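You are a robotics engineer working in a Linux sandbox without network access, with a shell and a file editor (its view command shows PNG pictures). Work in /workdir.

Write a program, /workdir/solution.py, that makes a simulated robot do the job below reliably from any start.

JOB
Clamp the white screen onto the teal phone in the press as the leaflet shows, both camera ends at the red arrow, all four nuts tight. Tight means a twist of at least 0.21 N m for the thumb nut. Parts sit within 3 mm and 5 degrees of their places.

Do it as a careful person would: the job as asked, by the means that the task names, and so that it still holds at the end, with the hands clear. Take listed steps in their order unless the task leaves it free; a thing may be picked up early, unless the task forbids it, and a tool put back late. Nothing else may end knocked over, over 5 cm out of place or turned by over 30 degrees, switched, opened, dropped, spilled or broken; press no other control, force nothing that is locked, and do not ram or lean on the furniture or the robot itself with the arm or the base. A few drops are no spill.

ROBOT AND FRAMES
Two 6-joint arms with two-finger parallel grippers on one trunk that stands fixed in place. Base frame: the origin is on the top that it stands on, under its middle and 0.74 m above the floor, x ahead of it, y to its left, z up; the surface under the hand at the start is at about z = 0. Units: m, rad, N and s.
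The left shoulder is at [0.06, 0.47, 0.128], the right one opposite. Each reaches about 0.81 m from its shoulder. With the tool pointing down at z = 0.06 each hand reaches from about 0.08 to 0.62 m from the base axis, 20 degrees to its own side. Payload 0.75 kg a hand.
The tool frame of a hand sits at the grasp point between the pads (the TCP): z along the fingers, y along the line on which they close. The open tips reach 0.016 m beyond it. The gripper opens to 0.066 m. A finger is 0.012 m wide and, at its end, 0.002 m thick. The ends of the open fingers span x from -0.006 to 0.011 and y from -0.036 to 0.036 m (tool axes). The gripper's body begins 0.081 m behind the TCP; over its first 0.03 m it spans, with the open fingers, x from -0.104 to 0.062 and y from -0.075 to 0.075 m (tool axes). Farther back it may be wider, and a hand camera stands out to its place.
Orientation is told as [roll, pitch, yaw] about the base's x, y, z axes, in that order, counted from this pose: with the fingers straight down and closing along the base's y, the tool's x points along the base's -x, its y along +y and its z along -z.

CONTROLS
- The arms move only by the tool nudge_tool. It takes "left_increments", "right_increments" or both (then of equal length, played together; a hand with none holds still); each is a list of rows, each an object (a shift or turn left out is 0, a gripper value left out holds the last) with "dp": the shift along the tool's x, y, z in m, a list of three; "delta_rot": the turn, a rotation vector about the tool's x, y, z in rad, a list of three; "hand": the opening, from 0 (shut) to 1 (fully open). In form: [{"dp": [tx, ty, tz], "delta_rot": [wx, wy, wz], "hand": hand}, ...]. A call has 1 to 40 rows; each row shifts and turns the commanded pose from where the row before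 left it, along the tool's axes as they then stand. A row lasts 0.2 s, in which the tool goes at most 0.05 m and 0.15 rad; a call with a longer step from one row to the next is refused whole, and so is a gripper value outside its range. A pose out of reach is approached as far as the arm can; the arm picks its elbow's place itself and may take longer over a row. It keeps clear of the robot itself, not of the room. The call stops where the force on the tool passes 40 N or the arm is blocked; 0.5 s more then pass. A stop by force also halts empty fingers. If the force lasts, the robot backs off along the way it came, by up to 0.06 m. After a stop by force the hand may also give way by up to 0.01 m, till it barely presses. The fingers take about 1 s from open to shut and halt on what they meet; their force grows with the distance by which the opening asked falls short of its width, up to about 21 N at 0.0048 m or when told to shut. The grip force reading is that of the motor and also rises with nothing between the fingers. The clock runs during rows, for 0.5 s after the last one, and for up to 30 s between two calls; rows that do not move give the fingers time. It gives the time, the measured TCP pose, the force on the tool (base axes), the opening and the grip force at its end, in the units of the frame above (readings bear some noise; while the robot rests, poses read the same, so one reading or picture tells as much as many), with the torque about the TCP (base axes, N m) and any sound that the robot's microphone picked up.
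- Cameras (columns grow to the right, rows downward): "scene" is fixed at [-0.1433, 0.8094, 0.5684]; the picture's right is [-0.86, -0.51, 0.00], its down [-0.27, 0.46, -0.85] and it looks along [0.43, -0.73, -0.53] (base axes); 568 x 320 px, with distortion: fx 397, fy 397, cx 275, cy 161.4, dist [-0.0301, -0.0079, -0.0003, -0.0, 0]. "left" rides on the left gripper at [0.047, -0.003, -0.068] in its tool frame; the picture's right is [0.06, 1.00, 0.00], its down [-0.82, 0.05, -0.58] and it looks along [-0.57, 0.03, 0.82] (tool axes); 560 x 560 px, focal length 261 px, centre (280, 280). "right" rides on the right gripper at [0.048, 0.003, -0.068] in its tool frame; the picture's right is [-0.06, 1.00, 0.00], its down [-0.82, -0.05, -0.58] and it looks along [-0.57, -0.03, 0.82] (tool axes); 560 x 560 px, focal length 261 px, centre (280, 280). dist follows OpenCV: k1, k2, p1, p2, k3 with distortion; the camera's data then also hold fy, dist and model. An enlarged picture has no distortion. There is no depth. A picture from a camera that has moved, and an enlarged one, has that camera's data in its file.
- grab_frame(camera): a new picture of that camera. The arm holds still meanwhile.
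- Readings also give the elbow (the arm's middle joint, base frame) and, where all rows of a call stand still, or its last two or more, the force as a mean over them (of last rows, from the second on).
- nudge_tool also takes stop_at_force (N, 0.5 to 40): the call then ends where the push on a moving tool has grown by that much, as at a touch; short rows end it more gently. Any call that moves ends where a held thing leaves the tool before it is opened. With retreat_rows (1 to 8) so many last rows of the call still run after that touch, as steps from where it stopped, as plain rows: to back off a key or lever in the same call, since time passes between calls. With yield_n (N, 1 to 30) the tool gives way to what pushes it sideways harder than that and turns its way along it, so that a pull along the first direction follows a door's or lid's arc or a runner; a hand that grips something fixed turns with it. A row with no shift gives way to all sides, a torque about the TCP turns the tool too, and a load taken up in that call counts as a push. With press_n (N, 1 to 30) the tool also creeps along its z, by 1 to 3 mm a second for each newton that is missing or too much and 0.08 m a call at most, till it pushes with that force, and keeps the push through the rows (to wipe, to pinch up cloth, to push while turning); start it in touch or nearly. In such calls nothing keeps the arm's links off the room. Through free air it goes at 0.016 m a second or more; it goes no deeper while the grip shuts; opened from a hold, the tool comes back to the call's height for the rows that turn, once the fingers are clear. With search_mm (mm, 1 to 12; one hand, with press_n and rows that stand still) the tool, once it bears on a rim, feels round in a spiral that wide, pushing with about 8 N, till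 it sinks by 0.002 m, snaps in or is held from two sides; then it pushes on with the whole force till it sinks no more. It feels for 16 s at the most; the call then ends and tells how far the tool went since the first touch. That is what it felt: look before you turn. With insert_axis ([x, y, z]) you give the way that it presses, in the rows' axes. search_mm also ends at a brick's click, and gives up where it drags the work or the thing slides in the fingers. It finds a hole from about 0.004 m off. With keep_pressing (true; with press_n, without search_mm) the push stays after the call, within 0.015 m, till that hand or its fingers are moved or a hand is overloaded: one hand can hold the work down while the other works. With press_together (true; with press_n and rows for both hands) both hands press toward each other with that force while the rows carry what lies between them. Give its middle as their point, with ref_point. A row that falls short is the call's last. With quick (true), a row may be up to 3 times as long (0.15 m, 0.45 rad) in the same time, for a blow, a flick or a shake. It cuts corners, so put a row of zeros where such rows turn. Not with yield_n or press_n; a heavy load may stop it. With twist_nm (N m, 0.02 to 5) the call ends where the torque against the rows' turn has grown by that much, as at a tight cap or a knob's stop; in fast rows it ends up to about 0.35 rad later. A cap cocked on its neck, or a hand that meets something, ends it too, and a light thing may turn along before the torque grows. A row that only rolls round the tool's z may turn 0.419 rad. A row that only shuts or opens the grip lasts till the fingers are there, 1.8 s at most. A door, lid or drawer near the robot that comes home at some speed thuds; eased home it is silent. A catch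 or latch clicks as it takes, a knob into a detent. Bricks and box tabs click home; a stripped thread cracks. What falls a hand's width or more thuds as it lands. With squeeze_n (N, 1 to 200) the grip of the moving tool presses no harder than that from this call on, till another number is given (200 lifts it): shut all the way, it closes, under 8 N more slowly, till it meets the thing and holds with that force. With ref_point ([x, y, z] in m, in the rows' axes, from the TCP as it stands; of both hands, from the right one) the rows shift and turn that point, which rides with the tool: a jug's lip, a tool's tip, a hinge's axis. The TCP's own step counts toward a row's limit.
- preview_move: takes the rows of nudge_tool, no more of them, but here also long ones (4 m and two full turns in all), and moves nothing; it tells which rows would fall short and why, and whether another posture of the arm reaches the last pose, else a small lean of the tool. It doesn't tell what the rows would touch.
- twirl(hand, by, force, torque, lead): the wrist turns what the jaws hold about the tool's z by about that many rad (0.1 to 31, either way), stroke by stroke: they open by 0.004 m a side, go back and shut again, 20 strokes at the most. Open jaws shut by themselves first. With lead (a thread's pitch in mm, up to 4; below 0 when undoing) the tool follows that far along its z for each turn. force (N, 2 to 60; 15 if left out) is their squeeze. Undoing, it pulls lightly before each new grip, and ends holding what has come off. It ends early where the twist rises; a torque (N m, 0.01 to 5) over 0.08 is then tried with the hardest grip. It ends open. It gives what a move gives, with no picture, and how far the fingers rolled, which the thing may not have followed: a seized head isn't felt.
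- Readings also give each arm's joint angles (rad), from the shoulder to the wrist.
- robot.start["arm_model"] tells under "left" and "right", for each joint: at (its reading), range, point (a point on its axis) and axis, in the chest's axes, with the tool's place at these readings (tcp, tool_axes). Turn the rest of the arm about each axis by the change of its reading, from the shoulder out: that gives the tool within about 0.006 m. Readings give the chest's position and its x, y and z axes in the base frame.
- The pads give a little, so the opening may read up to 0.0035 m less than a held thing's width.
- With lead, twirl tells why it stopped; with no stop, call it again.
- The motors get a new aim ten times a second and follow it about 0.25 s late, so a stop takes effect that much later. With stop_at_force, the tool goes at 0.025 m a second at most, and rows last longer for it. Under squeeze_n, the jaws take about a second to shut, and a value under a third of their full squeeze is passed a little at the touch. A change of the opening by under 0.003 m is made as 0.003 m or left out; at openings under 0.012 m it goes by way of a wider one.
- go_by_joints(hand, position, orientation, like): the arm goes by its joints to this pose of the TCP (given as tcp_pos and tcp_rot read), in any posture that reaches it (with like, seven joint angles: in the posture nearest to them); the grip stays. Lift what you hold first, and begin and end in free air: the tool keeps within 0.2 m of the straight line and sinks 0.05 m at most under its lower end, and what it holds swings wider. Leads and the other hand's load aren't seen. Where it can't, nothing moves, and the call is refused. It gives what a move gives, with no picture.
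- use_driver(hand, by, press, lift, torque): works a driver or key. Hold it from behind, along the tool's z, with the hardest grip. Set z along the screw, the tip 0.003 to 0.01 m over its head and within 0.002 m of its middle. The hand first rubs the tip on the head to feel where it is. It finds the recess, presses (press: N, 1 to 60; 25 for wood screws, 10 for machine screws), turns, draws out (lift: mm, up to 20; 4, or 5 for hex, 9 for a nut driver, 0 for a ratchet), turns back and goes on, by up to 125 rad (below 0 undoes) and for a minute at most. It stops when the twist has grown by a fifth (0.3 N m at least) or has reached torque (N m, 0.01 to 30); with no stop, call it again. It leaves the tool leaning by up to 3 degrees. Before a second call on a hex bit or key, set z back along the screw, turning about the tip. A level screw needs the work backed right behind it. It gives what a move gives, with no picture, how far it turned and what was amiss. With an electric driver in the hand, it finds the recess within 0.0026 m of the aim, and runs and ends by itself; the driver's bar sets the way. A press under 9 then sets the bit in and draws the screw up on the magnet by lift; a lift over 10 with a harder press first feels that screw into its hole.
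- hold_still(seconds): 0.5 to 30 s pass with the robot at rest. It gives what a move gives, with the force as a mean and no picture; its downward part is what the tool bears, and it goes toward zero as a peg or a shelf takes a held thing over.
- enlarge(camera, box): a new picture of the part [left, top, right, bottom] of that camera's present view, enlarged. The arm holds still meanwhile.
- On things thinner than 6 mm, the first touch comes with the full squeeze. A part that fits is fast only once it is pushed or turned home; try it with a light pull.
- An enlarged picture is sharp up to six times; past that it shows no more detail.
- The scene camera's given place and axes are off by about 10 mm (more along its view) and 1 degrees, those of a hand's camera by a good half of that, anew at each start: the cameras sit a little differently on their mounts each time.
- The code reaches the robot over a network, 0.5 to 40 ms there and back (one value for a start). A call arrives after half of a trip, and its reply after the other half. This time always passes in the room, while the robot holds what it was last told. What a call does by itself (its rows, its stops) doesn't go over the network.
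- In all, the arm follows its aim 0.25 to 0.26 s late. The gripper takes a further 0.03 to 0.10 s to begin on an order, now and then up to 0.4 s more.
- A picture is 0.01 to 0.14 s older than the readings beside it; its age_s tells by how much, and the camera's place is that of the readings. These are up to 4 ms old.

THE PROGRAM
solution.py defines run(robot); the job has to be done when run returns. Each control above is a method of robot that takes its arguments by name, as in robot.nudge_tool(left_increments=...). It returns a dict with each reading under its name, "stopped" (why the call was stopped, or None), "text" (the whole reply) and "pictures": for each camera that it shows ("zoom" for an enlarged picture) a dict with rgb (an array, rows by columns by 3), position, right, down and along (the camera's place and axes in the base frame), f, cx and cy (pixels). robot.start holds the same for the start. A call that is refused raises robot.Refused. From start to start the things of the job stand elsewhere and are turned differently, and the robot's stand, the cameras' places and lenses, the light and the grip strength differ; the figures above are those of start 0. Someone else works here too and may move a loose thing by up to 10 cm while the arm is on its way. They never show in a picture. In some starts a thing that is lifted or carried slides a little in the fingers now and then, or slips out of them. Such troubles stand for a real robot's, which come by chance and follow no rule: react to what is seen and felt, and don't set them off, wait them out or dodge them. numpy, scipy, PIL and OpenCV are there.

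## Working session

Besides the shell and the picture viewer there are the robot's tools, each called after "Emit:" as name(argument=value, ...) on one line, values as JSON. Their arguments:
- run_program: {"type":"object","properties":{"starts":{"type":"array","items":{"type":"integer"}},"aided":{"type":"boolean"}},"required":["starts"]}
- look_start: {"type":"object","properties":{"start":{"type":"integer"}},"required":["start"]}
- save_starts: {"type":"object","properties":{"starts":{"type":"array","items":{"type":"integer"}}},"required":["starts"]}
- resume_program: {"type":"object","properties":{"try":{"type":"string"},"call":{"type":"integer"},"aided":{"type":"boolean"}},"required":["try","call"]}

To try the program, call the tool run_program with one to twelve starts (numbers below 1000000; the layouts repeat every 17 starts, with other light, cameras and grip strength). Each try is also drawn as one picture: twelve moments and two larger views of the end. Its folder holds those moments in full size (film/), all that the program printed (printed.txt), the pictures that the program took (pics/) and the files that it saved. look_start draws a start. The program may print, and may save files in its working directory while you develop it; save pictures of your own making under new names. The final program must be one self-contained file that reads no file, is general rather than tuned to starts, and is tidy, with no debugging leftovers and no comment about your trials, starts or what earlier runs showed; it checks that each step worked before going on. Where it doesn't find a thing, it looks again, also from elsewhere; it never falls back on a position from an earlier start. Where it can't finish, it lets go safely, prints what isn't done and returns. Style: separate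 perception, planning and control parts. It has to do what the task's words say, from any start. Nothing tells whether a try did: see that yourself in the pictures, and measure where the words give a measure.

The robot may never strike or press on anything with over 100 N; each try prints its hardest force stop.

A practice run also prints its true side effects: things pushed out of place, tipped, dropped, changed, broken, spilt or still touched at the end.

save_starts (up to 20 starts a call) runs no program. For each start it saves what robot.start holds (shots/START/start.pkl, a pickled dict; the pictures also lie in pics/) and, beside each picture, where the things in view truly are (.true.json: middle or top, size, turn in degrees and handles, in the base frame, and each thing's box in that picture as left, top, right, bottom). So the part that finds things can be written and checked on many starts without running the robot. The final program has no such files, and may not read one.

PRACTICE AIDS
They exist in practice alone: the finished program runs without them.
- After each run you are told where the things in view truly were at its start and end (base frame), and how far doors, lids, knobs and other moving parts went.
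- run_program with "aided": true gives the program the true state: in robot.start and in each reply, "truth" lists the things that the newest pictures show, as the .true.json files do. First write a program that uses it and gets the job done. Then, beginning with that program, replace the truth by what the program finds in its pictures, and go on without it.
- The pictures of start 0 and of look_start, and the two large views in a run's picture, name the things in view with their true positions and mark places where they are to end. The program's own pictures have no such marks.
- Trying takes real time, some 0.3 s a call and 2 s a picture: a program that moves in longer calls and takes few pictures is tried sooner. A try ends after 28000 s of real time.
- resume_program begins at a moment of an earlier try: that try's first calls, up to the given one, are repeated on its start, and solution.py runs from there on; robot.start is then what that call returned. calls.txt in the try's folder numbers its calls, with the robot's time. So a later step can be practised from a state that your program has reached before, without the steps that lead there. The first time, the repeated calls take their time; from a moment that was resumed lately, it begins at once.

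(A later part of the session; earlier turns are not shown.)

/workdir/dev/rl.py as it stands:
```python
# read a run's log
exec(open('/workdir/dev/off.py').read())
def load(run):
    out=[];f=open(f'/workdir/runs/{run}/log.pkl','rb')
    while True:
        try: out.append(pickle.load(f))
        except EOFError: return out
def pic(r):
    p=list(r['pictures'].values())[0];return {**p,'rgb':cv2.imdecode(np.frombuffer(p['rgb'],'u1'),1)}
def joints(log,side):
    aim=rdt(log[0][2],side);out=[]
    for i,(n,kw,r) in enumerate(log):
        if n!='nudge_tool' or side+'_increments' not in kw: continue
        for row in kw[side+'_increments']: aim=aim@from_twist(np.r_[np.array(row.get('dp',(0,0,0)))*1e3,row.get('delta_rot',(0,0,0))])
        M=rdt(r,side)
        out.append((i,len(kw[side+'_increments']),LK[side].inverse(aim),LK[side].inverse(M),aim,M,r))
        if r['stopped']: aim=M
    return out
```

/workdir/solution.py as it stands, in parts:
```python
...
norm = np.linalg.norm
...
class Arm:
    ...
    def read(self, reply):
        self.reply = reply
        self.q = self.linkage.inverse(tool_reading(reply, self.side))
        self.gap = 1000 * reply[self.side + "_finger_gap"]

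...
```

View /workdir/tmp/a.png

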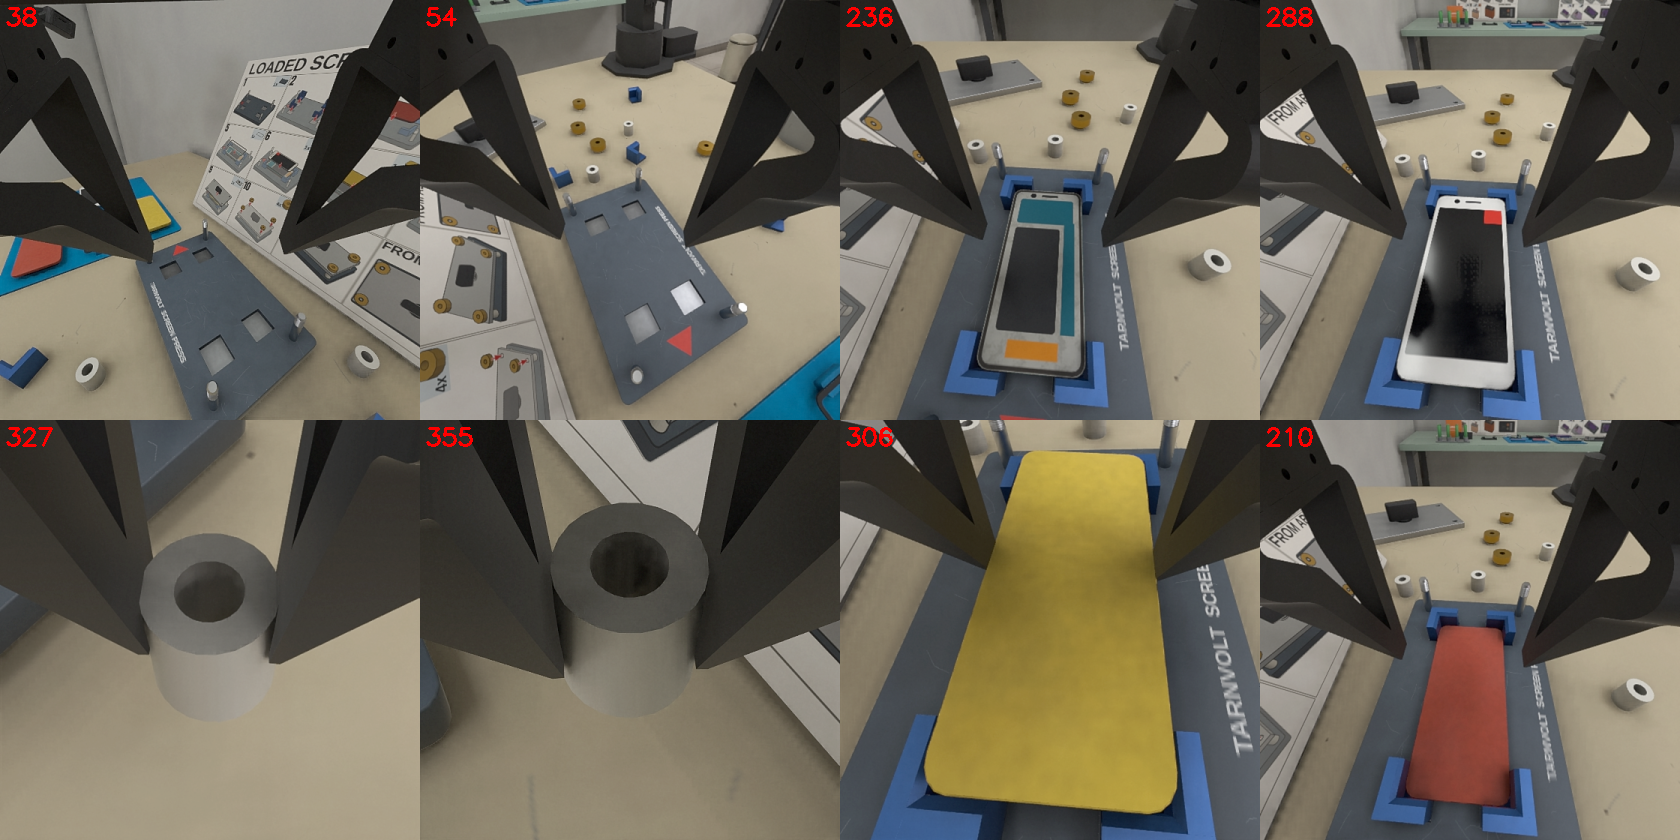

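```bash
cd /workdir && cat > tmp/t.py <<'E'
# t.py RUN name first last : truth of a thing per call
exec(open('/workdir/dev/rl.py').read())
import re
run=sys.argv[1];log=load(run);m=re.findall(r'_RESUME = \((\d+)',open(f'/workdir/runs/{run}/solution.py').read());off=int(m[0]) if m else 0
for i in range(int(sys.argv[3]),min(int(sys.argv[4])+1,len(log)+off)):
    n,kw,r=log[i-off];a='left' if 'left_increments' in kw or kw.get('hand')=='left' else 'right'
    if n in('grab_frame','enlarge'): continue
    p=np.array(r[a+'_tcp_pos']);T=[t for t in r.get('truth',[]) if sys.argv[2] in t['name']];T.sort(key=lambda t:norm(np.array(t['centre'])-p))
    print(i,r['time'],a[0],p*1e3,'gap %.1f grip %.0f'%(r[a+'_finger_gap']*1e3,r[a+'_gripper_force']),[(np.array(t['centre'])*1e3,t['yaw'],t['tilt']) for t in T[:1]],r['stopped'] or '')
E
python tmp/t.py 017_start0 cushion 296 311 | sed 's/array//g'; grep "hold\|PLAN\|try\|felt\|down" runs/017_start5/out.txt | cut -c1-110 | awk '/PLAN/{printf "\n%s %s %s %s:",$4,$5,$6,$10;next}{ $1="";$2=""; printf "%s",$0}' | sed 's/  */ /g'
```

```text
296 395.3 l [413.8 252.8  29.9] gap 64.3 grip 0 [(([415., 256.,  14.]), -96.0, 0)] 
297 396.7 l [413.4 252.4  29.5] gap 55.9 grip 12 [(([414., 256.,  14.]), -97.0, 0)] 
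298 398.6 l [414.5 252.   90. ] gap 55.9 grip 11 [(([416., 256.,  74.]), -96.0, 0)] 
299 399.3 l [414.7 252.   90.3] gap 55.9 grip 12 [(([416., 256.,  74.]), -96.0, 0)] 
301 401.8 l [396.7  28.9  93.2] gap 55.9 grip 12 [(([402.,  31.,  69.]), -96.0, 4)] 
302 402.5 l [396.8  28.5  93. ] gap 55.9 grip 11 [(([402.,  31.,  69.]), -96.0, 4)] 
304 404.1 l [394.8  28.6  66.4] gap 55.9 grip 11 [(([400.,  31.,  42.]), -96.0, 4)] 
305 404.8 l [394.8  28.7  66. ] gap 55.9 grip 11 [(([400.,  31.,  41.]), -96.0, 4)] 
307 405.6 l [394.8  28.9  65.4] gap 55.9 grip 11 [(([400.,  31.,  41.]), -96.0, 4)] 
309 406.8 l [396.2  29.6  62.7] gap 55.9 grip 11 [(([401.,  32.,  38.]), -96.0, 5)] 
310 407.7 l [396.1  29.6  62.7] gap 55.9 grip 12 [(([401.,  32.,  38.]), -96.0, 5)] 
311 408.8 l [396.5  29.8  63. ] gap 63.8 grip 0 [(([401.,  32.,  36.]), -96.0, 0)] 

corner block right 0: hold [-0.27 0.1 -0.44 -0.38 -0.07 -0.27] hold [ 0.06 -0.03 -0.13 0.08 -0.05 -0.04] try [ 0.51 0.64 0.87 -0.26 0.06 0.15] [3.1, 6.0, 14.7] down [ 0.51 0.64 0.87 -0.26 0.06 0.15] [3.1, 6.0, 14.7]
corner block right 0: hold [ 0.05 0.15 -0.23 0.16 0.08 -0.2 ] hold [ 0.04 0.01 -0.13 -0.02 -0.05 -0.06] try [-0.1 0.12 0.43 -0.12 -0.07 0.08] [-2.7, -2.7, 9.1] down [-0.1 0.12 0.43 -0.12 -0.07 0.08] [-2.7, -2.7, 9.1]
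corner block right 0: hold [ 1.11 -0.14 3.2 0.19 4.1 0.43] hold [ 0.02 0.03 -0.05 -0.09 -0.01 -0.05] try [ 0.05 0.59 4.91 0.29 -0.26 0.14] [7.2, 8.0, 18.6] felt [-0.08 0.42 0.21 0.36 -0.54 -0.14] [0.0001, -0.0001, -0.0049] down [-0.08 0.42 0.21 0.36 -0.54 -0.14] [8.5, 14.7, 7.0]
corner block right 12: hold [ 0.22 0.04 -0.24 -0.25 -0.08 -0.09] hold [-0.01 -0.08 0.11 0.29 0.17 0.12] try [ 0.93 1.08 5.97 0.59 -0.64 -0.06] [3.1, 8.8, 19.1] felt [ 0.01 0.11 0.37 0.45 -1.2 0.4 ] [-0.0008, -0.0012, -0.0056] down [ 0.01 0.11 0.37 0.45 -1.2 0.4 ] [2.4, 6.2, 2.2]
silicone pad left 0: hold [-0.04 -0.14 -1.71 -1.16 -0.28 0.23] hold [-0. 0.11 0.12 1.15 -0.07 -0.13] down [-0.71 -0.11 5.49 -0.18 -0.04 -0.14] [2.4, -7.5, 13.3]
phone left cost seat: hold [-0.73 0.37 -0.96 0.09 -0.58 -0.04] hold [ 0.08 0. 0.07 -0.11 -0.05 -0.06] down [ 0.2 0.17 2.65 -0.04 0.03 0.08] [1.0, -0.3, 6.1]
bezel left cost seat: hold [-1.11 -0.09 -1.99 0.45 -0.54 0.03] hold [-0.15 0.04 0.15 0.03 -0. 0.05] down [-0.38 0.71 4.49 0.1 -0.29 0.11] [-3.8, 11.6, 2.9]
screen left cost seat: hold [-0.46 -0.06 -1.15 0.04 -0.41 0.15] hold [ 0.02 -0. 0.35 -0.04 0.04 -0.06] down [ 1.79 -0.78 3.53 0.07 0.06 0.08] [0.2, -1.6, 9.5]
cushion left cost seat: hold [ 0.24 -0.39 -0.14 0.39 -0.83 -0.05] hold [ 0.01 0.36 0.11 0.19 -0.1 -0.22] down [ 0.25 0.72 3.16 0.05 0.18 -0.05] [1.5, -1.9, 3.9]
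sleeve right cost seat: hold [-0.17 0.02 -0.37 -0.02 0.01 0. ] plan.seat is None else self.fit)(arm, plan) line 1658, in check_hold
```

```bash
cd /workdir; ls; wc -l src/*.py dev/*.py; cat build.sh
```

```text
build.sh
dev
pics
runs
shots
solution.py
src
start0
tmp
   160 src/a_geometry.py
   358 src/b_things.py
   395 src/c_perception.py
   186 src/d_world.py
   276 src/e_planning.py
   132 src/f_control.py
   243 src/g_job.py
    23 dev/bundle.py
    10 dev/cal9.py
     3 dev/ck.py
    23 dev/e1.py
    24 dev/e2.py
    26 dev/e3.py
    22 dev/e4.py
    18 dev/e5.py
    28 dev/e6.py
    21 dev/e7.py
   108 dev/hooks.py
    22 dev/kin0.py
    43 dev/lib0.py
    23 dev/off.py
    18 dev/rl.py
   114 dev/vis0.py
    42 dev/x1.py
  2318 total
#!/bin/bash
# ./build.sh            dev build      ./build.sh extra.py [ck file]   dev build with an experiment / resume
cd /workdir
cat src/*.py dev/hooks.py > solution.py
[ -n "$1" ] && [ "$1" != - ] && cat "$1" >> solution.py
[ -n "$2" ] && python - "$2" >> solution.py <<'P'
import sys,zlib,base64,re
print('_RESUME = (%s, %r)'%(re.findall(r'ck_(\d+)',sys.argv[1])[0],base64.b64encode(zlib.compress(open(sys.argv[1],'rb').read()))))
P
python -c "exec(open('solution.py').read())" && echo built
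```

```bash
cd /workdir; cat src/a_geometry.py src/b_things.py
```

```text
"""Loads the screen press as its leaflet shows and tightens the four thumb nuts.

The file has five parts: geometry, the things of the job, perception, planning and control,
followed by the job itself. Lengths are in millimetres and angles in radians; a pose is a
4 x 4 matrix, and a twist is a shift followed by a rotation vector.
"""
import itertools
import time
from dataclasses import dataclass, field

import cv2
import numpy as np
from scipy.spatial import ConvexHull
from scipy.spatial.transform import Rotation

inv = np.linalg.inv
norm = np.linalg.norm


class Trouble(Exception):
    """A step did not work out."""


# ======================================================================================
# Geometry
# ======================================================================================

def rot_y(angle):
    c, s = np.cos(angle), np.sin(angle)
    return np.array([[c, 0, s], [0, 1, 0], [-s, 0, c]])


def rot_z(angle):
    c, s = np.cos(angle), np.sin(angle)
    return np.array([[c, -s, 0], [s, c, 0], [0, 0, 1]])


def pose(position=(0, 0, 0), rotation=None):
    result = np.eye(4)
    result[:3, 3] = position
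    if rotation is not None:
        result[:3, :3] = rotation
    return result


def level_pose(x, y, z=0.0, yaw=0.0):
    return pose((x, y, z), rot_z(yaw))


def from_twist(twist):
    return pose(twist[:3], cv2.Rodrigues(np.asarray(twist[3:], float))[0])


def to_twist(matrix):
    return np.r_[matrix[:3, 3], Rotation.from_matrix(matrix[:3, :3]).as_rotvec()]


def transform(matrix, points):
    return np.asarray(points) @ matrix[:3, :3].T + matrix[:3, 3]


def shifted(matrix, offset):
    return pose(matrix[:3, 3] + offset, matrix[:3, :3])


def raised(matrix, height):
    return shifted(matrix, (0, 0, height))


def yaw_of(matrix):
    return np.arctan2(matrix[1, 0], matrix[0, 0])


def tilt_of(matrix):
    return np.arccos(np.clip(matrix[2, 2], -1, 1))


def levelled(matrix, height=None):
    x, y, z = matrix[:3, 3]
    return level_pose(x, y, z if height is None else height, yaw_of(matrix))


def wrap(angle, period=2 * np.pi):
    return (angle + period / 2) % period - period / 2


def circle(radius, count, centre=(0, 0)):
    angles = np.arange(count) * 2 * np.pi / count
    return np.c_[np.cos(angles), np.sin(angles)] * radius + centre


def rectangle(x0, x1, y0, y1):
    return np.array([[x1, y1], [x0, y1], [x0, y0], [x1, y0]], float)


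def rounded_rectangle(half_x, half_y, radius):
    return np.array([[sx * (half_x - radius) + radius * np.cos(a),
                      sy * (half_y - radius) + radius * np.sin(a)]
                     for k, (sx, sy) in enumerate(CORNERS)
                     for a in np.linspace(k, k + 1, 4) * np.pi / 2])


CORNERS = ((1, 1), (-1, 1), (-1, -1), (1, -1))
FINGERS_DOWN = np.diag([-1.0, 1.0, -1.0])


def tool_axes(yaw, tilt=0.0):
    """The tool pointing down and facing `yaw`, with its tips swung ahead by `tilt`."""
    return rot_z(yaw) @ rot_y(-tilt) @ FINGERS_DOWN


class Linkage:
    """The nominal kinematics of one arm, with the elbow up and the wrist unflipped."""

    UPPER_ARM, ELBOW_BEND, FOREARM, HAND = 305.85, 0.19595, 300.0, 199.7
    LOW = np.array([-3.054, -1.815, 0.035, -3.054, -1.83, -3.054])
    HIGH = np.array([3.054, 1.22, 3.1, 3.054, 2.199, 3.054])

    def __init__(self, shoulder):
        self.shoulder = np.asarray(shoulder, float)

    def points(self, q):
        """The elbow, the wrist centre and the tool's pose."""
        waist = rot_z(q[0])
        forearm = waist @ rot_y(q[1] + q[2])
        tool = forearm @ rot_z(q[3]) @ rot_y(q[4]) @ rot_z(q[5])
        elbow = self.shoulder + self.UPPER_ARM * (waist @ rot_y(q[1] + self.ELBOW_BEND))[:, 2]
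        wrist = elbow + self.FOREARM * forearm[:, 2]
        return elbow, wrist, pose(wrist + self.HAND * tool[:, 2], tool)

    def forward(self, q):
        return self.points(q)[2]

    def inverse(self, tool):
        """The joint angles for a tool pose, or None when it is out of reach."""
        wrist = tool[:3, 3] - self.HAND * tool[:3, 2] - self.shoulder
        a, b = self.UPPER_ARM, self.FOREARM
        cosine = (wrist @ wrist - a * a - b * b) / (2 * a * b)
        if abs(cosine) > 1:
            return None
        bend = np.arccos(cosine)
        waist = np.arctan2(wrist[1], wrist[0])
        lean = (np.arctan2(np.hypot(*wrist[:2]), wrist[2])
                - np.arctan2(b * np.sin(bend), a + b * np.cos(bend)))
        rest = (rot_z(waist) @ rot_y(lean + bend)).T @ tool[:3, :3]
        return np.array([waist, lean - self.ELBOW_BEND, bend + self.ELBOW_BEND,
                         np.arctan2(rest[1, 2], rest[0, 2]), tilt_of(rest),
                         np.arctan2(rest[2, 1], -rest[2, 0])])

    def gravity_torques(self, q):
        """What the arm's weight puts on the shoulder, elbow and two wrist joints, in N m."""
        elbow, wrist, tool = self.points(q)
        centres = np.array([0.3 * self.shoulder + 0.7 * elbow, 0.45 * elbow + 0.55 * wrist,
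                            wrist + 90 * tool[:3, 2]])
        weights = np.outer([0.008, 0.008, 0.009], [0, 0, -1])
        forearm = rot_z(q[0]) @ rot_y(q[1] + q[2])
        joints = ((self.shoulder, forearm[:, 1], 0), (elbow, forearm[:, 1], 1),
                  (wrist, forearm[:, 2], 2), (wrist, (forearm @ rot_z(q[3]))[:, 1], 2))
        return np.array([np.cross(centres[k:] - point, weights[k:]).sum(0) @ axis
                         for point, axis, k in joints])


# ======================================================================================
# The things of the job: what they look like and where they belong
# ======================================================================================

OTHER, TABLE, LIGHT, SLATE, BLACK, BLUE, CYAN, TEAL, RED, YELLOW, HIDDEN = range(11)

BASE_TOP, STUD_TOP, STUD_RADIUS = 17.5, 56.0, 3.95
STUD = np.array([86.1, 46.05])
POCKET, POCKET_DEPTH = np.array([58.35, 25.35]), 5.6
BLOCK_HEIGHT, SLEEVE_HEIGHT, NUT_HEIGHT, PLATE_THICKNESS = 24.0, 21.0, 15.0, 10.0
REST_HEIGHT = 11.0
SHOULDERS = {"left": (60, 470, 128), "right": (60, -470, 128)}


class Shape:
    """A rigid thing as edges, patches of colour and convex solids, in its own frame."""

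    def __init__(self):
        self.edges = np.zeros((0, 6))
        self.patches = np.zeros((0, 3))
        self.colours = np.zeros(0, int)
        self.rods = []
        self.solids = []
        self.corners = np.zeros((0, 3))

    def line(self, start, end, count, margin=0.1):
        start, way = np.array(start, float), np.subtract(end, start)
        points = start + np.outer(np.linspace(margin, 1 - margin, count), way)
        self.edges = np.r_[self.edges, np.c_[points, np.tile(way / norm(way), (count, 1))]]

    def loop(self, outline, z, count, margin=0.15):
        for start, end in zip(outline, np.roll(outline, 1, 0)):
            self.line((*start, z), (*end, z), count, margin)

    def border(self, x0, x1, y0, y1, z, radius, counts):
        """The straight stretches of a rectangle with rounded corners."""
        for y in (y0, y1):
            self.line((x0 + radius, y, z), (x1 - radius, y, z), counts[0], 0.02)
        for x in (x0, x1):
            self.line((x, y0 + radius, z), (x, y1 - radius, z), counts[1], 0.02)

    def ring(self, radius, z, count, centre=(0, 0)):
        unit = circle(1, count)
        self.edges = np.r_[self.edges, np.c_[unit * radius + centre, np.full(count, z),
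                                             -unit[:, 1], unit[:, 0], np.zeros(count)]]

    def rod(self, radius, z0, z1, count, centre=(0, 0)):
        """An upright cylinder, whose two outlines depend on where it is seen from."""
        self.rods.append((np.array(centre, float), radius, np.linspace(z0, z1, count)))

    def paint(self, colour, places, z):
        places = np.reshape(places, (-1, 2))
        self.patches = np.r_[self.patches, np.c_[places, np.full(len(places), z)]]
        self.colours = np.r_[self.colours, np.full(len(places), colour)]

    def solid(self, corners):
        planes = ConvexHull(corners).equations
        self.solids.append(planes[np.unique(planes.round(5), axis=0, return_index=True)[1]])
        self.corners = np.r_[self.corners, corners]

    def prism(self, outline, z0, z1):
        self.solid([(*point, z) for point in outline for z in (z0, z1)])

    def edges_from(self, eye):
        rows = [self.edges]
        for centre, radius, heights in self.rods:
            way = eye[:2] - centre
            half = np.arccos(radius / max(norm(way), radius))
            for angle in np.arctan2(way[1], way[0]) + np.array([half, -half]):
                x, y = centre + radius * np.array([np.cos(angle), np.sin(angle)])
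                rows.append([(x, y, z, 0, 0, 1) for z in heights])
        return np.vstack(rows)

    def hides(self, eye, points, margin):
        """Which points the solids, grown by `margin`, hide from the eye."""
        hidden = np.zeros(len(points), bool)
        for planes in self.solids:
            near = planes[:, :3] @ eye + planes[:, 3] - margin
            far = points @ planes[:, :3].T + planes[:, 3] - margin
            cut = near / np.where(abs(near - far) < 1e-9, 1e-9, near - far)
            enter = np.where((near > 0) & (far <= 0), cut, 0).max(1)
            leave = np.where((near <= 0) & (far > 0), cut, 1).min(1)
            hidden |= (enter < leave) & ~((near > 0) & (far > 0)).any(1)
        return hidden

    def distance(self, points):
        """A lower bound on each point's distance from the solids, negative inside."""
        return np.min([(points @ planes[:, :3].T + planes[:, 3]).max(1)
                       for planes in self.solids], axis=0)


def grid(xs, ys):
    return np.array(list(itertools.product(xs, ys)), float)


def stud_shape():
    shape = Shape()
    shape.ring(3.0, STUD_TOP, 20)
    shape.rod(STUD_RADIUS, STUD_TOP - 8, STUD_TOP - 1.5, 8)
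    shape.prism(circle(STUD_RADIUS, 12), BASE_TOP, STUD_TOP - 1)
    return shape


def base_shape():
    shape = Shape()
    shape.border(-102, 102, -64, 64, BASE_TOP, 7, (36, 22))
    half = 12.35
    inner, outer = POCKET - half, POCKET + half
    for corner in CORNERS:
        pocket = rectangle(-half, half, -half, half) + POCKET * corner
        shape.loop(pocket, BASE_TOP, 6)
        shape.loop(pocket, BASE_TOP - POCKET_DEPTH, 4, 0.2)
        shape.rod(STUD_RADIUS, BASE_TOP + 5, STUD_TOP - 4, 6, STUD * corner)
        shape.ring(3.0, STUD_TOP, 8, STUD * corner)
        shape.prism(circle(STUD_RADIUS, 8, STUD * corner), BASE_TOP, STUD_TOP - 1)
    shape.loop([(-98.7, 0), (-79.85, 13.65), (-79.85, -13.65)], BASE_TOP, 7)
    shape.prism(rounded_rectangle(102, 64, 7), 0, BASE_TOP - POCKET_DEPTH)
    for strip in ((-102, 102, outer[1], 64), (-102, 102, -64, -outer[1]),
                  (-102, 102, -inner[1], inner[1]), (-102, -outer[0], -64, 64),
                  (outer[0], 102, -64, 64), (-inner[0], inner[0], -64, 64)):
        shape.prism(rectangle(*strip), 0, BASE_TOP)
    shape.paint(SLATE, grid(np.linspace(-68, 68, 7), (-59, -43, 0, 43, 59)), BASE_TOP)
    shape.paint(SLATE, grid((-96, -78, 78, 96), (-28, 28)), BASE_TOP)
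    shape.paint(SLATE, grid((80, 88, 96), (-6, 6)), BASE_TOP)
    shape.paint(RED, [(-83, -6), (-83, -2), (-83, 2), (-83, 6), (-87, -3.5), (-87, 0),
                      (-87, 3.5), (-91, 0)], BASE_TOP)
    return shape


def block_shape():
    shape = Shape()
    half, wall, lip, foot = 12.0, 3.95, 6.35, 0.7
    top, floor, bevel = BLOCK_HEIGHT, 5.55, BLOCK_HEIGHT - 2.4
    shape.loop([(half, half), (-half, half), (-half, lip), (lip, lip), (lip, -half),
                (half, -half)], top, 6)
    for z in (bevel, floor):
        shape.line((-half, wall, z), (wall, wall, z), 6)
        shape.line((wall, -half, z), (wall, wall, z), 6)
    shape.line((-half, -half, floor), (wall, -half, floor), 6)
    shape.line((-half, -half, floor), (-half, wall, floor), 6)
    for x, y, z0, z1 in ((half, half, foot, top), (-half, half, foot, top),
                         (half, -half, foot, top), (-half, wall, floor, bevel),
                         (wall, -half, floor, bevel)):
        shape.line((x, y, z0), (x, y, z1), 6, 0.15)
    shape.line((-half, -half, foot), (-half, -half, floor), 2, 0.3)
    shape.loop(rectangle(-half, half, -half, half), foot, 7)
    shape.prism(rectangle(-half, half, -half, half), 0, floor)
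    profile = ((half, 0), (half, top), (lip, top), (wall, bevel), (wall, 0))
    shape.solid([(u, side, z) for u, z in profile for side in (-half, half)])
    shape.solid([(side, u, z) for u, z in profile for side in (-half, half)])
    shape.paint(BLUE, [(9, t) for t in (-9, -3, 3, 9)] + [(t, 9) for t in (-9, -3, 3)], top)
    shape.paint(BLUE, grid((-9, -4, 1), (-9, -4, 1)), floor)
    for z in (4, 12, 20):
        shape.paint(BLUE, [(half, -8), (half, 8), (-8, half), (8, half), (-half, 8),
                           (8, -half)], z)
    return shape


def sleeve_shape():
    shape = Shape()
    for z in (0, SLEEVE_HEIGHT):
        shape.ring(8.95, z, 30)
        shape.ring(4.5, z, 18)
        shape.paint(LIGHT, circle(6.7, 10), z)
        shape.paint(BLACK, circle(0.8, 3), z)
    shape.rod(8.95, 2, SLEEVE_HEIGHT - 2, 9)
    shape.prism(circle(8.95, 30), 0, SLEEVE_HEIGHT)
    return shape


def nut_shape():
    shape = Shape()
    for z in (4.93, NUT_HEIGHT):
        shape.loop(circle(14, 12), z, 4, 0.2)
    shape.ring(4.29, NUT_HEIGHT, 18)
    shape.prism(circle(14, 12), 4.93, NUT_HEIGHT)
    shape.prism(circle(7, 12), 0, 4.93)
    shape.paint(YELLOW, np.r_[circle(11.5, 12), circle(7, 6)], NUT_HEIGHT)
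    return shape


def plate_shape():
    shape = Shape()
    top = PLATE_THICKNESS
    shape.border(-100, 100, -60, 60, top, 3, (36, 22))
    for corner in CORNERS:
        shape.ring(4.9, top, 12, STUD * corner)
    shape.prism(rectangle(-100, 100, -60, 60), 0, top)
    shape.prism(rectangle(-27, 27, -9, 9), top, 40)
    shape.prism(circle(14, 8), top, top + 4)
    shape.paint(LIGHT, grid(np.linspace(-70, 70, 6), (-54, -34, 34, 54)), top)
    shape.paint(LIGHT, grid((-94, -74, -54, 54, 74, 94), (-22, 0, 22)), top)
    shape.paint(BLACK, grid(np.linspace(-18, 18, 6), (-2, 2)), 40)
    return shape


def flat_shape(thickness, colour=None):
    shape = Shape()
    shape.border(-62, 62, -29, 29, thickness, 7.3, (24, 14))
    shape.border(-62, 62, -29, 29, 0, 7.3, (12, 7))
    shape.prism(rounded_rectangle(62, 29, 7.3), 0, thickness)
    if colour is not None:
        shape.paint(colour, grid(np.linspace(-57, 57, 9), (-25, -9, 9, 25)), thickness)
    return shape


def phone_shape():
    top = 6.5
    shape = flat_shape(top)
    shape.border(-23.5, 44.7, -22.6, 11.5, top, 3, (14, 8))
    shape.line((-52.3, -20, top), (-52.3, 20, top), 8)
    shape.line((-28, 22.7, top), (44, 22.7, top), 12)
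    shape.paint(BLACK, grid(np.linspace(-19, 40, 6), (-18, -6, 7)), top)
    shape.paint(TEAL, grid((-44, -37, -30), (-17, -6, 6, 17)), top)
    shape.paint(YELLOW, grid((53,), (-11, -6, 0, 5, 10)), top)
    return shape


def bezel_shape():
    top = 2.0
    shape = Shape()
    shape.border(-62, 62, -29, 29, top, 7.3, (20, 12))
    shape.border(-62, 62, -29, 29, 0, 7.3, (20, 12))
    for z in (0, top):
        shape.border(-59, 59, -26, 26, z, 5, (14, 8))
    for strip in ((-58, 58, 26, 29), (-58, 58, -29, -26), (59, 62, -25, 25),
                  (-62, -59, -25, 25)):
        shape.prism(rectangle(*strip), 0, top)
    shape.paint(BLACK, grid(np.linspace(-52, 52, 10), (-27.5, 27.5)), top)
    shape.paint(BLACK, grid((-60.5, 60.5), np.linspace(-19, 19, 6)), top)
    return shape


def screen_shape():
    top = 3.0
    shape = flat_shape(top)
    shape.border(-48, 52, -26, 26, top, 2, (18, 12))
    shape.paint(BLACK, grid(np.linspace(-26, 46, 4), (-16, 16)), top)
    shape.paint(LIGHT, grid((57,), np.linspace(-20, 20, 7)), top)
    shape.paint(LIGHT, grid((-50.5, -59), (-20, -10, 10, 20)), top)
    shape.paint(RED, grid((-44, -38), (15, 22)), top)
    return shape


def leaflet_shape():
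    """An A3 board that leans back, with its origin in the middle of its lower edge."""
    def face(across, up):
        return np.array([up * np.sin(0.475), 210 - across, up * np.cos(0.475)])
    shape = Shape()
    for across in (0, 420):
        shape.line(face(across, 0), face(across, 298), 24, 0.03)
    for up in (0, 298):
        shape.line(face(0, up), face(420, up), 36, 0.03)
    margin = np.r_[grid(range(10, 420, 25), (10,)), grid((8, 412), range(30, 290, 40))]
    for colour, spots in ((LIGHT, margin), (RED, grid((248, 260, 272), (224, 230))),
                          (YELLOW, grid((246, 258, 270), (143, 150))),
                          (YELLOW, grid((348, 360, 372), (127, 133)))):
        for spot in spots:
            shape.paint(colour, face(*spot)[:2], face(*spot)[2])
    shape.paint(TABLE, grid((-12,), range(-200, 201, 25)), 0)
    shape.solid([face(across, up) + (depth, 0, 0) for across, up in grid((0, 420), (0, 298))
                 for depth in (0, 5)] + [(170, 210, 0), (170, -210, 0)])
    return shape


def stand_shape():
    """The robot's own post and the feet of its arms."""
    shape = Shape()
    shape.prism(circle(55, 12), 0, 700)
    for shoulder in SHOULDERS.values():
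        for radius, height in ((108, 22), (78, 100), (62, 170)):
            shape.prism(circle(radius, 12, shoulder[:2]), 0, height)
    return shape


FINGER_TIP, PAD_CENTRE = 16.13, 2.3


def finger_corners(gap, side):
    """The corners of one finger's hull in the tool frame, from the tip backward."""
    sections = ((0, -2.54, 7.13, 0, 2.25), (38, -16.3, 14.8, 3.85, 18.7),
                (75, -30, 32, 7.6, 28))
    return np.array([(x, side * (gap / 2 + y), FINGER_TIP - back)
                     for back, x0, x1, y0, y1 in sections for x in (x0, x1) for y in (y0, y1)])


def fingers_shape(gap):
    """The outlines that the two fingers show to their hand's camera."""
    shape = Shape()
    for side in (1, -1):
        mirror, shift = np.array([1, side, 1]), np.array([0, gap / 2, FINGER_TIP])
        back, front, outer = shift + [[-2.54, 0.02, 0], [7.13, 0.08, 0], [7.13, 2.245, 0]]
        for start, end, count in ((back, back + 52 * np.array([-0.363, 0.101, -1]), 20),
                                  (back, front, 8),
                                  (outer, outer + 37 * np.array([0.202, 0.434, -1]), 16)):
            shape.line(start * mirror, end * mirror, count)
        for depth in (2, 6, 10, 14):
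            shape.paint(BLACK, [(x, side * (gap / 2 + 0.1 * depth)) for x in (0, 5)],
                        FINGER_TIP - depth)
    return shape


@dataclass(eq=False)
class Kind:
    """One sort of thing.

    `period` is the turn after which it looks the same (0 for a round thing), `anchor` a point
    on its top with the colour seen there, and `rest` the height of what it lies on at first.
    """
    name: str
    shape: Shape
    period: float = 0.0
    anchor: tuple = None
    rest: float = 0.0

    def __post_init__(self):
        corners = self.shape.corners
        self.radius = norm(corners[:, :2], axis=1).max()
        self.height = corners[:, 2].max()
        self.middle = np.array([0, 0, self.height / 2])
        step = np.clip(self.radius / 8, 5, 12)
        span = np.arange(-self.radius - 12, self.radius + 12, step)
        spots = np.c_[grid(span, span), np.ones(len(span) ** 2)]
        spots = spots[abs(self.shape.distance(spots + self.middle * (self.radius < 30)) - 10) < 4]
        self.surroundings = spots[::1 + len(spots) // 40]
        self.outline = np.r_[corners, self.shape.edges[::2, :3]]


TURN = 2 * np.pi
STAND = Kind("robot's stand", stand_shape())
LEAFLET = Kind("leaflet", leaflet_shape())
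BASE = Kind("press base", base_shape(), TURN, ((0, 0, BASE_TOP), SLATE))
BLOCK = Kind("corner block", block_shape(), TURN, ((0, 0, 12), BLUE))
PAD = Kind("silicone pad", flat_shape(4.0, RED), TURN / 2, ((0, 0, 4), RED), REST_HEIGHT)
PHONE = Kind("phone", phone_shape(), TURN, ((-37, 0, 6.5), TEAL), REST_HEIGHT)
BEZEL = Kind("bezel", bezel_shape(), TURN / 2, ((0, 27.5, 2), BLACK), REST_HEIGHT)
SCREEN = Kind("screen", screen_shape(), TURN, ((-41, 18, 3), RED), REST_HEIGHT)
CUSHION = Kind("cushion", flat_shape(6.0, YELLOW), TURN / 2, ((0, 0, 6), YELLOW), REST_HEIGHT)
SLEEVE = Kind("sleeve", sleeve_shape(), 0.0, ((6.7, 0, SLEEVE_HEIGHT), LIGHT))
PLATE = Kind("pressure plate", plate_shape(), TURN / 2, ((0, 0, 40), BLACK))
NUT = Kind("thumb nut", nut_shape(), TURN / 12, ((9, 0, NUT_HEIGHT), YELLOW))
FLATS = (PAD, PHONE, BEZEL, SCREEN, CUSHION)
SMALL = (BLOCK, NUT, SLEEVE)


def seats_of(kind):
    """Where the things of a kind belong, in the press's frame, whose arrow points along -x."""
    if kind is BLOCK:
        return [level_pose(*POCKET * corner, BASE_TOP - POCKET_DEPTH, k * TURN / 4)
                for k, corner in enumerate(CORNERS)]
    if kind in FLATS:
        return [level_pose(0, 0, BASE_TOP + sum(flat.height for flat in FLATS[:FLATS.index(kind)]))]
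    if kind is PLATE:
        return [level_pose(0, 0, BASE_TOP + SLEEVE_HEIGHT)]
    height = BASE_TOP if kind is SLEEVE else BASE_TOP + SLEEVE_HEIGHT + PLATE_THICKNESS
    return [level_pose(*STUD * corner, height) for corner in CORNERS]
```

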